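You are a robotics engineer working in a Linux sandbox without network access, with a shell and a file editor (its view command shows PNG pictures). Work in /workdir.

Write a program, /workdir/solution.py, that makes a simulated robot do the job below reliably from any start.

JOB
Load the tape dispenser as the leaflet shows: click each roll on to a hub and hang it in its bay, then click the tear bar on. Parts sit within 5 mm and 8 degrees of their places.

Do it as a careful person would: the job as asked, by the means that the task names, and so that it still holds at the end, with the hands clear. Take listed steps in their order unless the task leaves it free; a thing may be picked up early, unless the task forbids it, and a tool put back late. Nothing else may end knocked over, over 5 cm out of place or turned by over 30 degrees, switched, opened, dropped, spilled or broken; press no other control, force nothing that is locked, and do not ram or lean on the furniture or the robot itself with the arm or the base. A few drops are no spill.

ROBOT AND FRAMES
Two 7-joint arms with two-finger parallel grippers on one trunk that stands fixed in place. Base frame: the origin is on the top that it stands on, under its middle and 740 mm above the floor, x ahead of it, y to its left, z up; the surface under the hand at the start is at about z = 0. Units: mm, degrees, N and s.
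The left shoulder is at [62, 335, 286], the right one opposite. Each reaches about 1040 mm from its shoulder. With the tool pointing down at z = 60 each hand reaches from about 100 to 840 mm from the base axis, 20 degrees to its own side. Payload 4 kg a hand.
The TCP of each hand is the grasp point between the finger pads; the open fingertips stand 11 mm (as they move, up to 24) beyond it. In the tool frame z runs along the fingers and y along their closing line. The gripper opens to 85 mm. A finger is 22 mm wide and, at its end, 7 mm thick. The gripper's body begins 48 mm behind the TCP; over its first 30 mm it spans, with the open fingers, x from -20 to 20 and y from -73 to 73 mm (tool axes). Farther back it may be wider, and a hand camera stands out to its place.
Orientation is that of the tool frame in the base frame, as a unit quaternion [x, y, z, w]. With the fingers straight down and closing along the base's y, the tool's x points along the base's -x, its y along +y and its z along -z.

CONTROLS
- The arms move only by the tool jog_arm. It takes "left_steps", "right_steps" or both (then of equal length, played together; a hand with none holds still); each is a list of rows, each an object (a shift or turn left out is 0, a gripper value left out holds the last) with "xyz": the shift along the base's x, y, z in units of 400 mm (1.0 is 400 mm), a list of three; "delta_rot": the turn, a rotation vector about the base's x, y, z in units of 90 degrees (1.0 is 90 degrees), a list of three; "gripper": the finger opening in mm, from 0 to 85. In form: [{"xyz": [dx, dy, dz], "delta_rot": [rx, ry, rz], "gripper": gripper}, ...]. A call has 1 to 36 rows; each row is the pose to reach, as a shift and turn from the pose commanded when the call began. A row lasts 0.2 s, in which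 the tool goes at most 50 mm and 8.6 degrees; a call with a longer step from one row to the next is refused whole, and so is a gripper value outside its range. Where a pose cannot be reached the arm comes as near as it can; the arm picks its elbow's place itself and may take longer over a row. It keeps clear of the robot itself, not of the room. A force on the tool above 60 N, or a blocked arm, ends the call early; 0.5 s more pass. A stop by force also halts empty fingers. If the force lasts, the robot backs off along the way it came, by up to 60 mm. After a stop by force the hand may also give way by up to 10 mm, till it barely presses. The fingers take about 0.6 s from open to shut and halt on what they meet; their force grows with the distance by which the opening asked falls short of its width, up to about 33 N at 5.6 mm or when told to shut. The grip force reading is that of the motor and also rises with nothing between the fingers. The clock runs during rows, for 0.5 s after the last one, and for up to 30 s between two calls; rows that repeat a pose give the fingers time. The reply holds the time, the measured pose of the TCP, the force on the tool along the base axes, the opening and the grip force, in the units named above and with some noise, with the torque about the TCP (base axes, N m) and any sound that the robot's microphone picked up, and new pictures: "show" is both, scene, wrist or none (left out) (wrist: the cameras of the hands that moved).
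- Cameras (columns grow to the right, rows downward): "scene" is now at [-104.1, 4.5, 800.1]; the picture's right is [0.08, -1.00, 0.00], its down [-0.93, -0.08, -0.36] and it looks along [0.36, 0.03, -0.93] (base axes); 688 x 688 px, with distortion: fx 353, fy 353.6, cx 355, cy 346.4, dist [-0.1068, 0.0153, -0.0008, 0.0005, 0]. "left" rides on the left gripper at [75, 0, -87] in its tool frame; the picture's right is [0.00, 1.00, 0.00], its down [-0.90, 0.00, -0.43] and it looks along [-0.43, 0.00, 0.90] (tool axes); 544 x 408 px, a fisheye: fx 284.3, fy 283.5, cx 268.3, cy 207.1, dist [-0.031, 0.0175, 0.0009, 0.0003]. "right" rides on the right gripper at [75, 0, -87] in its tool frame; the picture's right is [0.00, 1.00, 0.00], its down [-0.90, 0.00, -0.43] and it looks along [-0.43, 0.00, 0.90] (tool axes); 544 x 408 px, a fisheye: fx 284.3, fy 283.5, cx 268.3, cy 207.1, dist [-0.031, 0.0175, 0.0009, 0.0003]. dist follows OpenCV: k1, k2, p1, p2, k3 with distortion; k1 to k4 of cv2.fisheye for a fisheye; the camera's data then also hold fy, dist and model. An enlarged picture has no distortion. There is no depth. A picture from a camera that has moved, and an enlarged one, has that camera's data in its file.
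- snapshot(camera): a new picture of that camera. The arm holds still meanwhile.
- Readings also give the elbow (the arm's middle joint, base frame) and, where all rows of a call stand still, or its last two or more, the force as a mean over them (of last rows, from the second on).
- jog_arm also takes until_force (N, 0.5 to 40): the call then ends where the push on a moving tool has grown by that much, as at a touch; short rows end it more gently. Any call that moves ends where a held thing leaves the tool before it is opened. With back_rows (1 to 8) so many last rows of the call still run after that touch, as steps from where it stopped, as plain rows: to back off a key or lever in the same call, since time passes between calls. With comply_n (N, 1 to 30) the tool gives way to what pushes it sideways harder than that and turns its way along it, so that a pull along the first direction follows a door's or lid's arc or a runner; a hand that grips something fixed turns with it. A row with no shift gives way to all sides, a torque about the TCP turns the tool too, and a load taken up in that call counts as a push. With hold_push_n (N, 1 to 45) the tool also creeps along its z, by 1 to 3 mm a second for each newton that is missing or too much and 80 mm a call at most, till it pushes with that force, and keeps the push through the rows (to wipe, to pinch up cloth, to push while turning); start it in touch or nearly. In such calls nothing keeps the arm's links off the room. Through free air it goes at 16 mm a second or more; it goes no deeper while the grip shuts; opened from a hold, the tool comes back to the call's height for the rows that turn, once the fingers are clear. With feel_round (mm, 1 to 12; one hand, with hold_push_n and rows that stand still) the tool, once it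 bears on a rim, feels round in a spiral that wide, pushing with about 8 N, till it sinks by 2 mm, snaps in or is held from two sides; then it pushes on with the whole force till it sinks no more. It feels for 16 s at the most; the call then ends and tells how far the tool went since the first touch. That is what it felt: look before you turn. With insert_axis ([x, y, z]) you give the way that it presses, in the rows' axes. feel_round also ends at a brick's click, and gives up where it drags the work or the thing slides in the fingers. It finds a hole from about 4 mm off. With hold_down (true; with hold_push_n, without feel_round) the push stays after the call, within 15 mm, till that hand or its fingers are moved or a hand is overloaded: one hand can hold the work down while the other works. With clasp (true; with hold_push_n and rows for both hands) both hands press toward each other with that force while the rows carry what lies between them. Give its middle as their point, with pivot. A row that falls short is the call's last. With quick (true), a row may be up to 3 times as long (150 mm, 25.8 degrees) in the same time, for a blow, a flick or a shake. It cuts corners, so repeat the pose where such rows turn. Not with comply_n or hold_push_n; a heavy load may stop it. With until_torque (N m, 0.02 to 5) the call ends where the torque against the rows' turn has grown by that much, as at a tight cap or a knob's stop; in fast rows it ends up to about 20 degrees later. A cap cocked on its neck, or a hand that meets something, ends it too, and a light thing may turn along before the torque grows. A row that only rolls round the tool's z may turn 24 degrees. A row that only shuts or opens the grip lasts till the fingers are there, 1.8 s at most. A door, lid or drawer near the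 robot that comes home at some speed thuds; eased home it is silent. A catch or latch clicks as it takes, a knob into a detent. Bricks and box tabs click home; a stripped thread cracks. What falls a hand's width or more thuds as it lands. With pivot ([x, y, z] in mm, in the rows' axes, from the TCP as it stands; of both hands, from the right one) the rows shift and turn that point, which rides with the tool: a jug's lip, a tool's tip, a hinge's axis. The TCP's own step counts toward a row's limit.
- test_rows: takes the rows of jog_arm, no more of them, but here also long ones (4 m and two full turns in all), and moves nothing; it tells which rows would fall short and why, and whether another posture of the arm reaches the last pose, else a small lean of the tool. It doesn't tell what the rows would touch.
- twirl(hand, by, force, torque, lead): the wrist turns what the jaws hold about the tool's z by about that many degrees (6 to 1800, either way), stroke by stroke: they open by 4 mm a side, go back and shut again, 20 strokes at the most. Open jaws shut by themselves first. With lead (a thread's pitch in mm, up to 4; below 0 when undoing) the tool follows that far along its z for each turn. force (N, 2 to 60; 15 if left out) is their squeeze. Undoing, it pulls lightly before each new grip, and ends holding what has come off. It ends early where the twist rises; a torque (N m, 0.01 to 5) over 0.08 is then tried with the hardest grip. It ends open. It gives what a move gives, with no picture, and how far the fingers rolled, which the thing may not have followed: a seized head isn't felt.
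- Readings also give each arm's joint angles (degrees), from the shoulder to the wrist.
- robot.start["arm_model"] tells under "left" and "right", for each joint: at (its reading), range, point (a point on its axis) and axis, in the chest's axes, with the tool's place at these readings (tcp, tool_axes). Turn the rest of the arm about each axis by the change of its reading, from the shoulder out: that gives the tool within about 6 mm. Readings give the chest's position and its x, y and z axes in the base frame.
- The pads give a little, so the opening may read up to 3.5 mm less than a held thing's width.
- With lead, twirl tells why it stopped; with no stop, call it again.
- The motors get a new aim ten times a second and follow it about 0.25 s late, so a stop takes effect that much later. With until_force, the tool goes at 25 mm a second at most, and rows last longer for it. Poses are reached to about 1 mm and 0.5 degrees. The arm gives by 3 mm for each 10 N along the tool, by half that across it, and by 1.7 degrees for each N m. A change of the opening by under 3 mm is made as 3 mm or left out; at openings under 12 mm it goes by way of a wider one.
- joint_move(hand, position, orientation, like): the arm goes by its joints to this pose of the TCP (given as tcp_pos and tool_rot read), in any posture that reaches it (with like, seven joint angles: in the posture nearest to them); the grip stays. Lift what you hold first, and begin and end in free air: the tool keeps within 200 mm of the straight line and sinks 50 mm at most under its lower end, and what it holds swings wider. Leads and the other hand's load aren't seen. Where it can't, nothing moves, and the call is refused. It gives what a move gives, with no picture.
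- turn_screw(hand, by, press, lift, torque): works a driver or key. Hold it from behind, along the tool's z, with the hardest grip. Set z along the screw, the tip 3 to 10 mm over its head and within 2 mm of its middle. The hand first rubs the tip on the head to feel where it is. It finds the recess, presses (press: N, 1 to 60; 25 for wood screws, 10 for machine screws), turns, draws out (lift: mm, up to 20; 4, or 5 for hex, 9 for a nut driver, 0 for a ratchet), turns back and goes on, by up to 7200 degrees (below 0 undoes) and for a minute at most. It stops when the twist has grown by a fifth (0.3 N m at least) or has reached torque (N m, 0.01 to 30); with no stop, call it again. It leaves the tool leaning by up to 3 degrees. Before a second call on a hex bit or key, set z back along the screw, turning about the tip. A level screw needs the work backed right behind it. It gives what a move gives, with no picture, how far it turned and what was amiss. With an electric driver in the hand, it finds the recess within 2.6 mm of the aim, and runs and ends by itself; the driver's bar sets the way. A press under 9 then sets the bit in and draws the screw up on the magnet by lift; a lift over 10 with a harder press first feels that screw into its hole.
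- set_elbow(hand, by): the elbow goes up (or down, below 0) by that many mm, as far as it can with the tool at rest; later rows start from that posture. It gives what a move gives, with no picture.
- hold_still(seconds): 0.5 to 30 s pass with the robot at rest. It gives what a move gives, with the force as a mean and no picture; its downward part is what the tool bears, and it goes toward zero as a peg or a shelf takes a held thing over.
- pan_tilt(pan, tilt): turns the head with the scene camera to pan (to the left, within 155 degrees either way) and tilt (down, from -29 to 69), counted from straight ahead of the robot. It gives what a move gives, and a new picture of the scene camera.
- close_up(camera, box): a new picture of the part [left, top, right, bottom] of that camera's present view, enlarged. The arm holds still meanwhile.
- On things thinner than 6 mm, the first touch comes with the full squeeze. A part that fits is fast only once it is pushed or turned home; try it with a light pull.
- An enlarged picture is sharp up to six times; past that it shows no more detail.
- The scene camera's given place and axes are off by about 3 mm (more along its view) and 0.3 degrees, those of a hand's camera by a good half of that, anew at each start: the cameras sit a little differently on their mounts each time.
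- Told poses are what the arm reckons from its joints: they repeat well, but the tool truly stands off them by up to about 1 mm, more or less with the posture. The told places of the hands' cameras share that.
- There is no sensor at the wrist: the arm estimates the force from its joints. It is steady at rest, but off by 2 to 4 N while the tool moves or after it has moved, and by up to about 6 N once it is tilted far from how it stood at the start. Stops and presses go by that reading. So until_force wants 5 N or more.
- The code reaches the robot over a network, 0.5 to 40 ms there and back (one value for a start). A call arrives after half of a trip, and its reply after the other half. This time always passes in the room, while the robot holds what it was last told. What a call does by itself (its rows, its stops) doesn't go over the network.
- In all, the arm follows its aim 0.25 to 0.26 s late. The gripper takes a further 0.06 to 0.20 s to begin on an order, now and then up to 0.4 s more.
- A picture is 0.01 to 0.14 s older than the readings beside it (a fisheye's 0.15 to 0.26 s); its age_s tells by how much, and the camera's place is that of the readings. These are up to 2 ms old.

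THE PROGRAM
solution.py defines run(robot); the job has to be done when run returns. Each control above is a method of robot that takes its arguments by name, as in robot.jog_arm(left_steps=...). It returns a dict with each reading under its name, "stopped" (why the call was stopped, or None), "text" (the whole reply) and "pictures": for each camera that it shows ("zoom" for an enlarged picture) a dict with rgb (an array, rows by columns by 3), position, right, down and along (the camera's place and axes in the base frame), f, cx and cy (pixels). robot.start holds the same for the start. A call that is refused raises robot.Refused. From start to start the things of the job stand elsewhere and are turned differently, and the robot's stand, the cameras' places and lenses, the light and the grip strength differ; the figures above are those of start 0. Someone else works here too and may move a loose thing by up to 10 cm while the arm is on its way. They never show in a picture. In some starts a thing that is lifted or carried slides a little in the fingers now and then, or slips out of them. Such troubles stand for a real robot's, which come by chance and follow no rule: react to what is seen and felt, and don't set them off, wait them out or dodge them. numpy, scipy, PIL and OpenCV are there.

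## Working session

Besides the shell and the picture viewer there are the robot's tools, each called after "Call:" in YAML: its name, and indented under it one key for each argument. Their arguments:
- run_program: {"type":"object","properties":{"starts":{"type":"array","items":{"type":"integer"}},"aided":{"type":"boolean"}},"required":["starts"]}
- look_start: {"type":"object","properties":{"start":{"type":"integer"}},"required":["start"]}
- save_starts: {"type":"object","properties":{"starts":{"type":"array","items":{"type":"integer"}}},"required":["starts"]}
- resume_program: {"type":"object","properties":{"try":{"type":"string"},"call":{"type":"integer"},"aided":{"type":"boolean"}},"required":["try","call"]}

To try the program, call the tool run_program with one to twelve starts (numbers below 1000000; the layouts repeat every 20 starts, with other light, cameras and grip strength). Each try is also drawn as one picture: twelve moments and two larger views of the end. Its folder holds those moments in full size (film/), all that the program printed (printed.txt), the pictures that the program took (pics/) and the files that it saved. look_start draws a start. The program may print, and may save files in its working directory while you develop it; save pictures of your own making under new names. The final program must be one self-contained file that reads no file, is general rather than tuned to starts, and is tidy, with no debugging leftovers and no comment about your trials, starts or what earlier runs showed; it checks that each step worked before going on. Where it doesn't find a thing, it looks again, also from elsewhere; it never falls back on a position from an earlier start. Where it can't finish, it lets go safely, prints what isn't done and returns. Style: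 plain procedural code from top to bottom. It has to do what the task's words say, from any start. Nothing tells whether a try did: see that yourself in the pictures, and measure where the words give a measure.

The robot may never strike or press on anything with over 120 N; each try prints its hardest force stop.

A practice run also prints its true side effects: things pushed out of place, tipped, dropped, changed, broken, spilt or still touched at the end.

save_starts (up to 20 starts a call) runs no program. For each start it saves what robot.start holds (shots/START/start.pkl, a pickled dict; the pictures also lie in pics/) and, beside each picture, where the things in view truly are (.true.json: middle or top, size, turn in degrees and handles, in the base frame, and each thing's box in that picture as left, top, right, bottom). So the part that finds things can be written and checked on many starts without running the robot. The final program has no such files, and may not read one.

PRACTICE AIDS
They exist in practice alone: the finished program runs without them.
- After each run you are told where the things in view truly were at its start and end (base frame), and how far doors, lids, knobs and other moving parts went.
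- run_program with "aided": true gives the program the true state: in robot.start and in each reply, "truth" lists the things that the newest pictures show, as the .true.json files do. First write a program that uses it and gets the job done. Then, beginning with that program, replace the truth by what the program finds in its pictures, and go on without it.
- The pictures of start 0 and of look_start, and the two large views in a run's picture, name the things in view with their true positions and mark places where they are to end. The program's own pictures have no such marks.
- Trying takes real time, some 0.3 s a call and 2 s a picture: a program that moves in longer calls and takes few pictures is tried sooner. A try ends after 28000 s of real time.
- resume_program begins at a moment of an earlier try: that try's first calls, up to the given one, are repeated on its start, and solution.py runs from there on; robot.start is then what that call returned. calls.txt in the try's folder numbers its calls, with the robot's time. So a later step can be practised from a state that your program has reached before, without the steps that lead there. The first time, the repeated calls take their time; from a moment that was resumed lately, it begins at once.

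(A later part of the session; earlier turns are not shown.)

Call:
run_program:
  starts: [60,61,62,63,64,65,66,67,68,69]

```text
start 60: the program ran to its end; ended at 759 s after 580 calls; force stops 0; side effects: none; picture: runs/026_start60/film.png
truly, at the start (base frame, mm): tape dispenser middle [420.0, 0.0, 27.0], turned 83.0 degrees; tape hub middle [389.0, 296.0, 19.0], turned 95.0 degrees; tape hub middle [304.0, -129.0, 19.0], turned -44.0 degrees; tape hub middle [395.0, 176.0, 19.0], turned -40.0 degrees; tape hub middle [167.0, -76.0, 19.0], turned -79.0 degrees; tape hub middle [213.0, -143.0, 19.0], turned 86.0 degrees; pink starry tape roll middle [283.0, -256.0, 10.0], turned 72.0 degrees; yellow starry tape roll middle [286.0, 285.0, 10.0], turned -83.0 degrees; green starry tape roll middle [197.0, 260.0, 10.0], turned 134.0 degrees; blue starry tape roll middle [428.0, -176.0, 10.0], turned 13.0 degrees; black starry tape roll middle [147.0, 109.0, 10.0], turned -72.0 degrees; copper tear bar middle [475.0, -253.0, 6.0], turned -166.0 degrees; letter e block middle [479.0, -352.0, 12.0], turned -92.0 degrees; letter r block middle [417.0, -352.0, 12.0], turned -90.0 degrees; red line lock middle [355.0, -352.0, 10.0], turned -90.0 degrees; figure one block middle [479.0, -415.0, 12.0], turned -100.0 degrees
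truly, at the end (base frame, mm): tape dispenser middle [420.0, 0.0, 27.0], turned 83.0 degrees; tape hub middle [411.0, 44.0, 45.0], turned -7.0 degrees; tape hub middle [396.0, -82.0, 45.0], turned -7.0 degrees; tape hub middle [402.0, -40.0, 45.0], turned -7.0 degrees; tape hub middle [406.0, 2.0, 45.0], turned -7.0 degrees; tape hub middle [416.0, 85.0, 45.0], turned 173.0 degrees; pink starry tape roll middle [396.0, -81.0, 45.0], turned -7.0 degrees; yellow starry tape roll middle [402.0, -39.0, 45.0], turned 173.0 degrees; green starry tape roll middle [406.0, 3.0, 45.0], turned 173.0 degrees; blue starry tape roll middle [412.0, 45.0, 45.0], turned 173.0 degrees; black starry tape roll middle [416.0, 86.0, 45.0], turned -7.0 degrees; copper tear bar middle [460.0, -4.0, 40.0], turned -97.0 degrees; red tape gun middle [309.0, 551.0, 29.0], turned 10.0 degrees; letter j block middle [417.0, -415.0, 12.0], turned -90.0 degrees; letter r block middle [417.0, -352.0, 12.0], turned -90.0 degrees; letter n block middle [355.0, -415.0, 12.0], turned -88.0 degrees
truly, parts that move: brown carton right wall turns from 90 (shut) to 0 (open) degrees: 2 at the start, 2 to 2 on the way, 2 at the end; brown carton back wall turns from 90 (shut) to 0 (open) degrees: 178 at the start, 178 to 178 on the way, 178 at the end
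Looking again, as the hub is not where it was.
Looking again, as the black slipped out of the fingers.
The dispenser is loaded.

start 61: the program ran to its end; ended at 684 s after 533 calls; force stops 0; side effects: none; picture: runs/026_start61/film.png
truly, at the start (base frame, mm): tape dispenser middle [443.0, 139.0, 27.0], turned -90.0 degrees; tape hub middle [86.0, 184.0, 19.0], turned -6.0 degrees; tape hub middle [227.0, 279.0, 19.0], turned 163.0 degrees; tape hub middle [254.0, -60.0, 19.0], turned -109.0 degrees; tape hub middle [145.0, 175.0, 19.0], turned 97.0 degrees; tape hub middle [209.0, 204.0, 19.0], turned -4.0 degrees; pink starry tape roll middle [461.0, -53.0, 10.0], turned -145.0 degrees; yellow starry tape roll middle [195.0, 407.0, 10.0], turned 83.0 degrees; green starry tape roll middle [455.0, 408.0, 10.0], turned 101.0 degrees; blue starry tape roll middle [375.0, -91.0, 10.0], turned -87.0 degrees; black starry tape roll middle [306.0, 431.0, 10.0], turned 45.0 degrees; copper tear bar middle [353.0, -151.0, 6.0], turned -3.0 degrees; tape leaflet middle [623.0, 116.0, 133.0], turned -91.0 degrees; hub holder middle [271.0, 142.0, 8.0], turned -89.0 degrees; letter r block middle [417.0, -252.0, 12.0], turned -90.0 degrees; letter e block middle [479.0, -252.0, 12.0], turned -92.0 degrees
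truly, at the end (base frame, mm): tape dispenser middle [443.0, 139.0, 27.0], turned -90.0 degrees; tape hub middle [457.0, 55.0, 45.0], turned 180.0 degrees; tape hub middle [457.0, 224.0, 45.0], turned 0.0 degrees; tape hub middle [457.0, 139.0, 45.0], turned 0.0 degrees; tape hub middle [457.0, 97.0, 45.0], turned -180.0 degrees; tape hub middle [457.0, 182.0, 45.0], turned 180.0 degrees; pink starry tape roll middle [457.0, 223.0, 45.0], turned 0.0 degrees; yellow starry tape roll middle [457.0, 181.0, 45.0], turned 180.0 degrees; green starry tape roll middle [457.0, 138.0, 45.0], turned 180.0 degrees; blue starry tape roll middle [457.0, 95.0, 45.0], turned 0.0 degrees; black starry tape roll middle [457.0, 54.0, 45.0], turned 180.0 degrees; copper tear bar middle [403.0, 139.0, 40.0], turned -90.0 degrees; red tape gun middle [309.0, 651.0, 29.0], turned 10.0 degrees; type leaflet middle [624.0, -470.0, 133.0], turned -90.0 degrees; letter j block middle [417.0, -315.0, 12.0], turned -90.0 degrees; letter n block middle [355.0, -315.0, 12.0], turned -88.0 degrees
truly, parts that move: brown carton right wall turns from 90 (shut) to 0 (open) degrees: 2 at the start, 2 to 2 on the way, 2 at the end; brown carton right top flap turns from 90 (shut) to 0 (open) degrees: -0 at the start, -0 to -0 on the way, -0 at the end
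The dispenser is loaded.

start 62: the program ran to its end; ended at 688 s after 534 calls; force stops 0; side effects: none; picture: runs/026_start62/film.png
truly, at the start (base frame, mm): tape dispenser middle [429.0, 122.0, 27.0], turned -84.0 degrees; tape hub middle [372.0, 290.0, 19.0], turned 175.0 degrees; tape hub middle [175.0, 7.0, 19.0], turned -75.0 degrees; tape hub middle [270.0, -134.0, 19.0], turned -106.0 degrees; tape hub middle [335.0, -46.0, 19.0], turned -103.0 degrees; tape hub middle [472.0, -201.0, 19.0], turned -147.0 degrees; pink starry tape roll middle [180.0, -134.0, 10.0], turned 179.0 degrees; yellow starry tape roll middle [155.0, 295.0, 10.0], turned -29.0 degrees; green starry tape roll middle [429.0, 401.0, 10.0], turned -88.0 degrees; blue starry tape roll middle [429.0, -67.0, 10.0], turned -150.0 degrees; black starry tape roll middle [300.0, 397.0, 10.0], turned -117.0 degrees; copper tear bar middle [460.0, -141.0, 6.0], turned 179.0 degrees; letter r block middle [417.0, -252.0, 12.0], turned -90.0 degrees; letter e block middle [479.0, -252.0, 12.0], turned -92.0 degrees; red line lock middle [355.0, -252.0, 10.0], turned -90.0 degrees; letter j block middle [417.0, -315.0, 12.0], turned -90.0 degrees
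truly, at the end (base frame, mm): tape dispenser middle [429.0, 122.0, 27.0], turned -84.0 degrees; tape hub middle [442.0, 124.0, 45.0], turned 6.0 degrees; tape hub middle [438.0, 166.0, 45.0], turned 6.0 degrees; tape hub middle [448.0, 81.0, 45.0], turned -174.0 degrees; tape hub middle [434.0, 208.0, 45.0], turned 6.0 degrees; tape hub middle [452.0, 40.0, 45.0], turned -174.0 degrees; pink starry tape roll middle [434.0, 207.0, 45.0], turned 6.0 degrees; yellow starry tape roll middle [439.0, 165.0, 45.0], turned -174.0 degrees; green starry tape roll middle [443.0, 123.0, 45.0], turned 6.0 degrees; blue starry tape roll middle [448.0, 80.0, 45.0], turned -174.0 degrees; black starry tape roll middle [452.0, 39.0, 45.0], turned -174.0 degrees; copper tear bar middle [389.0, 118.0, 40.0], turned 96.0 degrees; red tape gun middle [309.0, 651.0, 29.0], turned 10.0 degrees; type leaflet middle [624.0, -470.0, 133.0], turned -90.0 degrees; letter j block middle [417.0, -315.0, 12.0], turned -90.0 degrees; letter n block middle [355.0, -315.0, 12.0], turned -88.0 degrees
truly, parts that move: brown carton right wall turns from 90 (shut) to 0 (open) degrees: 2 at the start, 2 to 2 on the way, 2 at the end; brown carton right top flap turns from 90 (shut) to 0 (open) degrees: -0 at the start, -0 to -0 on the way, -0 at the end
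The dispenser is loaded.

start 63: the program ran to its end; ended at 728 s after 549 calls; force stops 0; side effects: none; picture: runs/026_start63/film.png
truly, at the start (base frame, mm): tape dispenser middle [419.0, 114.0, 27.0], turned -96.0 degrees; tape hub middle [165.0, 198.0, 19.0], turned 55.0 degrees; tape hub middle [466.0, 295.0, 19.0], turned 156.0 degrees; tape hub middle [489.0, -93.0, 19.0], turned -154.0 degrees; tape hub middle [176.0, -24.0, 19.0], turned 172.0 degrees; tape hub middle [330.0, -108.0, 19.0], turned 140.0 degrees; pink starry tape roll middle [154.0, 81.0, 10.0], turned 103.0 degrees; yellow starry tape roll middle [259.0, 406.0, 10.0], turned 85.0 degrees; green starry tape roll middle [379.0, 308.0, 10.0], turned -80.0 degrees; blue starry tape roll middle [520.0, -170.0, 10.0], turned -119.0 degrees; black starry tape roll middle [174.0, 309.0, 10.0], turned -93.0 degrees; copper tear bar middle [290.0, -185.0, 6.0], turned -169.0 degrees; letter e block middle [479.0, -252.0, 12.0], turned -92.0 degrees; letter r block middle [417.0, -252.0, 12.0], turned -90.0 degrees; figure one block middle [479.0, -315.0, 12.0], turned -100.0 degrees; letter j block middle [417.0, -315.0, 12.0], turned -90.0 degrees
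truly, at the end (base frame, mm): tape dispenser middle [419.0, 114.0, 27.0], turned -96.0 degrees; tape hub middle [437.0, 154.0, 45.0], turned -6.0 degrees; tape hub middle [428.0, 72.0, 45.0], turned -6.0 degrees; tape hub middle [424.0, 30.0, 45.0], turned -6.0 degrees; tape hub middle [442.0, 195.0, 45.0], turned -6.0 degrees; tape hub middle [433.0, 113.0, 45.0], turned -6.0 degrees; pink starry tape roll middle [442.0, 194.0, 45.0], turned 174.0 degrees; yellow starry tape roll middle [437.0, 153.0, 45.0], turned -6.0 degrees; green starry tape roll middle [433.0, 112.0, 45.0], turned -6.0 degrees; blue starry tape roll middle [428.0, 71.0, 45.0], turned 174.0 degrees; black starry tape roll middle [424.0, 29.0, 45.0], turned 174.0 degrees; copper tear bar middle [379.0, 119.0, 40.0], turned 84.0 degrees; red tape gun middle [309.0, 651.0, 29.0], turned 10.0 degrees; type leaflet middle [624.0, -470.0, 133.0], turned -90.0 degrees; letter j block middle [417.0, -315.0, 12.0], turned -90.0 degrees; letter n block middle [355.0, -315.0, 12.0], turned -88.0 degrees
truly, parts that move: brown carton right wall turns from 90 (shut) to 0 (open) degrees: 2 at the start, 2 to 2 on the way, 2 at the end; brown carton right top flap turns from 90 (shut) to 0 (open) degrees: -0 at the start, -0 to -0 on the way, -0 at the end
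The dispenser is loaded.

start 64: the program ran to its end; ended at 753 s after 538 calls; force stops 0; side effects: none; picture: runs/026_start64/film.png
truly, at the start (base frame, mm): tape dispenser middle [317.0, 12.0, 27.0], turned -95.0 degrees; tape hub middle [248.0, 232.0, 19.0], turned -117.0 degrees; tape hub middle [149.0, 246.0, 19.0], turned -103.0 degrees; tape hub middle [405.0, 260.0, 19.0], turned 147.0 degrees; tape hub middle [109.0, 169.0, 19.0], turned 9.0 degrees; tape hub middle [415.0, -138.0, 19.0], turned 178.0 degrees; pink starry tape roll middle [312.0, -174.0, 10.0], turned -80.0 degrees; yellow starry tape roll middle [319.0, 205.0, 10.0], turned -93.0 degrees; green starry tape roll middle [424.0, 27.0, 10.0], turned -31.0 degrees; blue starry tape roll middle [101.0, 16.0, 10.0], turned 179.0 degrees; black starry tape roll middle [288.0, 340.0, 10.0], turned 39.0 degrees; copper tear bar middle [309.0, -232.0, 6.0], turned -180.0 degrees; tape leaflet middle [578.0, 17.0, 133.0], turned -88.0 degrees; letter e block middle [429.0, -352.0, 12.0], turned -92.0 degrees; letter r block middle [367.0, -352.0, 12.0], turned -90.0 degrees; hub holder middle [215.0, 20.0, 8.0], turned -90.0 degrees
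truly, at the end (base frame, mm): tape dispenser middle [317.0, 12.0, 27.0], turned -95.0 degrees; tape hub middle [339.0, 95.0, 45.0], turned 175.0 degrees; tape hub middle [335.0, 53.0, 45.0], turned 175.0 degrees; tape hub middle [323.0, -73.0, 45.0], turned -5.0 degrees; tape hub middle [331.0, 11.0, 45.0], turned 175.0 degrees; tape hub middle [327.0, -32.0, 45.0], turned 174.0 degrees; pink starry tape roll middle [339.0, 94.0, 45.0], turned 175.0 degrees; yellow starry tape roll middle [335.0, 51.0, 45.0], turned -5.0 degrees; green starry tape roll middle [331.0, 10.0, 45.0], turned 175.0 degrees; blue starry tape roll middle [327.0, -33.0, 45.0], turned -6.0 degrees; black starry tape roll middle [323.0, -74.0, 45.0], turned 175.0 degrees; copper tear bar middle [277.0, 16.0, 40.0], turned 85.0 degrees; red tape gun middle [259.0, 551.0, 29.0], turned 10.0 degrees; figure one block middle [429.0, -415.0, 12.0], turned -100.0 degrees; letter e block middle [429.0, -352.0, 12.0], turned -92.0 degrees; letter j block middle [367.0, -415.0, 12.0], turned -90.0 degrees
truly, parts that move: brown carton back wall turns from 90 (shut) to 0 (open) degrees: 178 at the start, 178 to 178 on the way, 178 at the end; brown carton back top flap turns from 90 (shut) to 0 (open) degrees: 0 at the start, 0 to 0 on the way, 0 at the end; brown carton back bottom flap turns from 90 (shut) to 0 (open) degrees: 0 at the start, 0 to 0 on the way, 0 at the end
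The dispenser is loaded.

start 65: the program ran to its end; ended at 703 s after 542 calls; force stops 0; side effects: none; picture: runs/026_start65/film.png
truly, at the start (base frame, mm): tape dispenser middle [426.0, 41.0, 27.0], turned -85.0 degrees; tape hub middle [258.0, 236.0, 19.0], turned -11.0 degrees; tape hub middle [179.0, 179.0, 19.0], turned -33.0 degrees; tape hub middle [262.0, 296.0, 19.0], turned -91.0 degrees; tape hub middle [414.0, -124.0, 19.0], turned -66.0 degrees; tape hub middle [344.0, -162.0, 19.0], turned -113.0 degrees; pink starry tape roll middle [114.0, 1.0, 10.0], turned 18.0 degrees; yellow starry tape roll middle [151.0, 104.0, 10.0], turned 159.0 degrees; green starry tape roll middle [473.0, 235.0, 10.0], turned 163.0 degrees; blue starry tape roll middle [479.0, -159.0, 10.0], turned 87.0 degrees; black starry tape roll middle [330.0, 230.0, 10.0], turned -60.0 degrees; copper tear bar middle [403.0, -264.0, 6.0], turned 32.0 degrees; tape leaflet middle [624.0, 20.0, 133.0], turned -90.0 degrees; letter r block middle [417.0, -352.0, 12.0], turned -90.0 degrees; letter e block middle [479.0, -352.0, 12.0], turned -92.0 degrees; red line lock middle [355.0, -352.0, 10.0], turned -90.0 degrees
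truly, at the end (base frame, mm): tape dispenser middle [426.0, 41.0, 27.0], turned -85.0 degrees; tape hub middle [437.0, 84.0, 45.0], turned -175.0 degrees; tape hub middle [441.0, 42.0, 45.0], turned -175.0 degrees; tape hub middle [444.0, 0.0, 45.0], turned 5.0 degrees; tape hub middle [447.0, -42.0, 45.0], turned -175.0 degrees; tape hub middle [433.0, 127.0, 45.0], turned 5.0 degrees; pink starry tape roll middle [433.0, 125.0, 45.0], turned 5.0 degrees; yellow starry tape roll middle [437.0, 83.0, 45.0], turned 5.0 degrees; green starry tape roll middle [441.0, 41.0, 45.0], turned -175.0 degrees; blue starry tape roll middle [444.0, -1.0, 45.0], turned -175.0 degrees; black starry tape roll middle [447.0, -43.0, 45.0], turned -175.0 degrees; copper tear bar middle [387.0, 38.0, 40.0], turned 95.0 degrees; red tape gun middle [309.0, 551.0, 29.0], turned 10.0 degrees; letter j block middle [417.0, -415.0, 12.0], turned -90.0 degrees; letter r block middle [417.0, -352.0, 12.0], turned -90.0 degrees; letter n block middle [355.0, -415.0, 12.0], turned -88.0 degrees
truly, parts that move: brown carton right wall turns from 90 (shut) to 0 (open) degrees: 2 at the start, 2 to 2 on the way, 2 at the end; brown carton back wall turns from 90 (shut) to 0 (open) degrees: 178 at the start, 178 to 178 on the way, 178 at the end; brown carton back bottom flap turns from 90 (shut) to 0 (open) degrees: 0 at the start, 0 to 0 on the way, 0 at the end
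Looking again, as the bar is not where it was.
The dispenser is loaded.

start 66: the program ran to its end; ended at 700 s after 526 calls; force stops 0; side effects: none; picture: runs/026_start66/film.png
truly, at the start (base frame, mm): tape dispenser middle [448.0, 153.0, 27.0], turned -88.0 degrees; tape hub middle [162.0, 198.0, 19.0], turned 139.0 degrees; tape hub middle [441.0, 325.0, 19.0], turned 0.0 degrees; tape hub middle [190.0, 82.0, 19.0], turned -154.0 degrees; tape hub middle [223.0, 281.0, 19.0], turned 14.0 degrees; tape hub middle [261.0, -125.0, 19.0], turned -173.0 degrees; pink starry tape roll middle [105.0, 60.0, 10.0], turned 116.0 degrees; yellow starry tape roll middle [179.0, 434.0, 10.0], turned 89.0 degrees; green starry tape roll middle [510.0, 444.0, 10.0], turned -98.0 degrees; blue starry tape roll middle [364.0, -13.0, 10.0], turned -153.0 degrees; black starry tape roll middle [402.0, 412.0, 10.0], turned 150.0 degrees; copper tear bar middle [372.0, -70.0, 6.0], turned 0.0 degrees; letter e block middle [479.0, -202.0, 12.0], turned -92.0 degrees; letter r block middle [417.0, -202.0, 12.0], turned -90.0 degrees; red line lock middle [355.0, -202.0, 10.0], turned -90.0 degrees; figure one block middle [479.0, -265.0, 12.0], turned -100.0 degrees
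truly, at the end (base frame, mm): tape dispenser middle [448.0, 153.0, 27.0], turned -88.0 degrees; tape hub middle [462.0, 154.0, 45.0], turned -178.0 degrees; tape hub middle [466.0, 70.0, 45.0], turned 2.0 degrees; tape hub middle [460.0, 196.0, 45.0], turned 3.0 degrees; tape hub middle [459.0, 238.0, 45.0], turned 2.0 degrees; tape hub middle [464.0, 112.0, 45.0], turned 2.0 degrees; pink starry tape roll middle [459.0, 237.0, 45.0], turned -177.0 degrees; yellow starry tape roll middle [460.0, 195.0, 45.0], turned -178.0 degrees; green starry tape roll middle [462.0, 153.0, 45.0], turned -178.0 degrees; blue starry tape roll middle [464.0, 110.0, 45.0], turned 2.0 degrees; black starry tape roll middle [466.0, 69.0, 45.0], turned -177.0 degrees; copper tear bar middle [408.0, 152.0, 40.0], turned -88.0 degrees; type leaflet middle [624.0, -420.0, 133.0], turned -90.0 degrees; red tape gun middle [309.0, 701.0, 29.0], turned 10.0 degrees; iron type frame middle [375.0, -420.0, 9.0], turned -90.0 degrees; letter j block middle [417.0, -265.0, 12.0], turned -90.0 degrees
The dispenser is loaded.

start 67: the program ran to its end; ended at 706 s after 532 calls; force stops 0; side effects: none; picture: runs/026_start67/film.png
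truly, at the start (base frame, mm): tape dispenser middle [395.0, 48.0, 27.0], turned -86.0 degrees; tape hub middle [191.0, 25.0, 19.0], turned -71.0 degrees; tape hub middle [437.0, 334.0, 19.0], turned 167.0 degrees; tape hub middle [145.0, 131.0, 19.0], turned 163.0 degrees; tape hub middle [273.0, -169.0, 19.0], turned -19.0 degrees; tape hub middle [355.0, -174.0, 19.0], turned 109.0 degrees; pink starry tape roll middle [450.0, -161.0, 10.0], turned 64.0 degrees; yellow starry tape roll middle [285.0, 234.0, 10.0], turned -174.0 degrees; green starry tape roll middle [206.0, 233.0, 10.0], turned -121.0 degrees; blue starry tape roll middle [126.0, -130.0, 10.0], turned -126.0 degrees; black starry tape roll middle [284.0, 382.0, 10.0], turned 85.0 degrees; copper tear bar middle [251.0, -233.0, 6.0], turned 4.0 degrees; letter e block middle [479.0, -352.0, 12.0], turned -92.0 degrees; letter r block middle [417.0, -352.0, 12.0], turned -90.0 degrees; tape leaflet middle [608.0, -80.0, 133.0], turned -88.0 degrees; figure one block middle [479.0, -415.0, 12.0], turned -100.0 degrees
truly, at the end (base frame, mm): tape dispenser middle [395.0, 48.0, 27.0], turned -86.0 degrees; tape hub middle [406.0, 92.0, 45.0], turned -176.0 degrees; tape hub middle [414.0, -34.0, 45.0], turned 4.0 degrees; tape hub middle [411.0, 7.0, 45.0], turned 3.0 degrees; tape hub middle [403.0, 134.0, 45.0], turned 3.0 degrees; tape hub middle [408.0, 49.0, 45.0], turned 3.0 degrees; pink starry tape roll middle [403.0, 133.0, 45.0], turned 3.0 degrees; yellow starry tape roll middle [406.0, 91.0, 45.0], turned 3.0 degrees; green starry tape roll middle [409.0, 48.0, 45.0], turned -177.0 degrees; blue starry tape roll middle [411.0, 6.0, 45.0], turned -177.0 degrees; black starry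 tape roll middle [414.0, -36.0, 45.0], turned 4.0 degrees; copper tear bar middle [355.0, 46.0, 40.0], turned 94.0 degrees; red tape gun middle [309.0, 551.0, 29.0], turned 10.0 degrees; letter j block middle [417.0, -415.0, 12.0], turned -90.0 degrees; letter r block middle [417.0, -352.0, 12.0], turned -90.0 degrees; letter n block middle [355.0, -415.0, 12.0], turned -88.0 degrees
truly, parts that move: brown carton right wall turns from 90 (shut) to 0 (open) degrees: 2 at the start, 2 to 2 on the way, 2 at the end; brown carton back wall turns from 90 (shut) to 0 (open) degrees: 178 at the start, 178 to 178 on the way, 178 at the end; brown carton back bottom flap turns from 90 (shut) to 0 (open) degrees: 0 at the start, 0 to 0 on the way, 0 at the end; brown carton right top flap turns from 90 (shut) to 0 (open) degrees: -0 at the start, -0 to -0 on the way, -0 at the end
The dispenser is loaded.

start 68: the program ran to its end; ended at 704 s after 539 calls; force stops 0; side effects: none; picture: runs/026_start68/film.png
truly, at the start (base frame, mm): tape dispenser middle [385.0, 76.0, 27.0], turned -92.0 degrees; tape hub middle [281.0, 136.0, 19.0], turned 176.0 degrees; tape hub middle [253.0, 360.0, 19.0], turned 13.0 degrees; tape hub middle [192.0, -159.0, 19.0], turned -128.0 degrees; tape hub middle [133.0, -84.0, 19.0], turned -173.0 degrees; tape hub middle [273.0, -132.0, 19.0], turned 117.0 degrees; pink starry tape roll middle [287.0, -52.0, 10.0], turned -93.0 degrees; yellow starry tape roll middle [91.0, 172.0, 10.0], turned 164.0 degrees; green starry tape roll middle [421.0, 370.0, 10.0], turned -64.0 degrees; blue starry tape roll middle [126.0, 13.0, 10.0], turned -45.0 degrees; black starry tape roll middle [358.0, 287.0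, 10.0], turned -32.0 degrees; copper tear bar middle [311.0, -163.0, 6.0], turned 31.0 degrees; letter e block middle [429.0, -252.0, 12.0], turned -92.0 degrees; tape leaflet middle [569.0, 102.0, 133.0], turned -94.0 degrees; figure one block middle [429.0, -315.0, 12.0], turned -100.0 degrees; letter r block middle [367.0, -252.0, 12.0], turned -90.0 degrees
truly, at the end (base frame, mm): tape dispenser middle [385.0, 76.0, 27.0], turned -92.0 degrees; tape hub middle [402.0, 160.0, 45.0], turned 178.0 degrees; tape hub middle [399.0, 76.0, 45.0], turned 179.0 degrees; tape hub middle [397.0, -8.0, 45.0], turned 178.0 degrees; tape hub middle [401.0, 118.0, 45.0], turned 179.0 degrees; tape hub middle [398.0, 33.0, 45.0], turned 179.0 degrees; pink starry tape roll middle [402.0, 159.0, 45.0], turned -2.0 degrees; yellow starry tape roll middle [400.0, 117.0, 45.0], turned 179.0 degrees; green starry tape roll middle [399.0, 75.0, 45.0], turned 179.0 degrees; blue starry tape roll middle [398.0, 32.0, 45.0], turned 180.0 degrees; black starry tape roll middle [397.0, -9.0, 45.0], turned 178.0 degrees; copper tear bar middle [345.0, 77.0, 40.0], turned 88.0 degrees; type leaflet middle [574.0, -470.0, 133.0], turned -90.0 degrees; red tape gun middle [259.0, 651.0, 29.0], turned 10.0 degrees; figure one block middle [429.0, -315.0, 12.0], turned -100.0 degrees; letter j block middle [367.0, -315.0, 12.0], turned -90.0 degrees
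truly, parts that move: brown carton right top flap turns from 90 (shut) to 0 (open) degrees: -0 at the start, -0 to -0 on the way, -0 at the end
The dispenser is loaded.

start 69: the program ran to its end; ended at 818 s after 610 calls; force stops 0; side effects: none; picture: runs/026_start69/film.png
truly, at the start (base frame, mm): tape dispenser middle [379.0, 118.0, 27.0], turned -101.0 degrees; tape hub middle [137.0, 423.0, 19.0], turned 121.0 degrees; tape hub middle [269.0, 268.0, 18.0], turned -73.0 degrees; tape hub middle [210.0, -140.0, 19.0], turned -174.0 degrees; tape hub middle [238.0, 398.0, 19.0], turned 106.0 degrees; tape hub middle [416.0, -134.0, 19.0], turned -89.0 degrees; pink starry tape roll middle [312.0, -139.0, 10.0], turned -18.0 degrees; yellow starry tape roll middle [324.0, 478.0, 10.0], turned 101.0 degrees; green starry tape roll middle [97.0, 210.0, 10.0], turned 10.0 degrees; blue starry tape roll middle [119.0, -16.0, 10.0], turned 149.0 degrees; black starry tape roll middle [113.0, 81.0, 10.0], turned 69.0 degrees; copper tear bar middle [313.0, -47.0, 6.0], turned -3.0 degrees; tape leaflet middle [573.0, 138.0, 133.0], turned -88.0 degrees; letter e block middle [429.0, -202.0, 12.0], turned -92.0 degrees; letter r block middle [367.0, -202.0, 12.0], turned -90.0 degrees; figure one block middle [429.0, -265.0, 12.0], turned -100.0 degrees
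truly, at the end (base frame, mm): tape dispenser middle [379.0, 118.0, 27.0], turned -101.0 degrees; tape hub middle [392.0, 116.0, 45.0], turned 169.0 degrees; tape hub middle [409.0, 198.0, 45.0], turned -11.0 degrees; tape hub middle [384.0, 75.0, 45.0], turned 169.0 degrees; tape hub middle [401.0, 157.0, 45.0], turned 169.0 degrees; tape hub middle [376.0, 32.0, 45.0], turned 169.0 degrees; pink starry tape roll middle [409.0, 197.0, 45.0], turned 169.0 degrees; yellow starry tape roll middle [401.0, 156.0, 45.0], turned 169.0 degrees; green starry tape roll middle [392.0, 115.0, 45.0], turned 169.0 degrees; blue starry tape roll middle [384.0, 73.0, 45.0], turned 169.0 degrees; black starry tape roll middle [376.0, 31.0, 45.0], turned 169.0 degrees; copper tear bar middle [339.0, 126.0, 40.0], turned 79.0 degrees; type leaflet middle [574.0, -420.0, 133.0], turned -90.0 degrees; red tape gun middle [259.0, 701.0, 29.0], turned 10.0 degrees; iron type frame middle [325.0, -420.0, 9.0], turned -90.0 degrees; figure one block middle [429.0, -265.0, 12.0], turned -100.0 degrees
Looking again, as the hub is not where it was.
Looking again, as the blue slipped out of the fingers.
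The dispenser is loaded.
```

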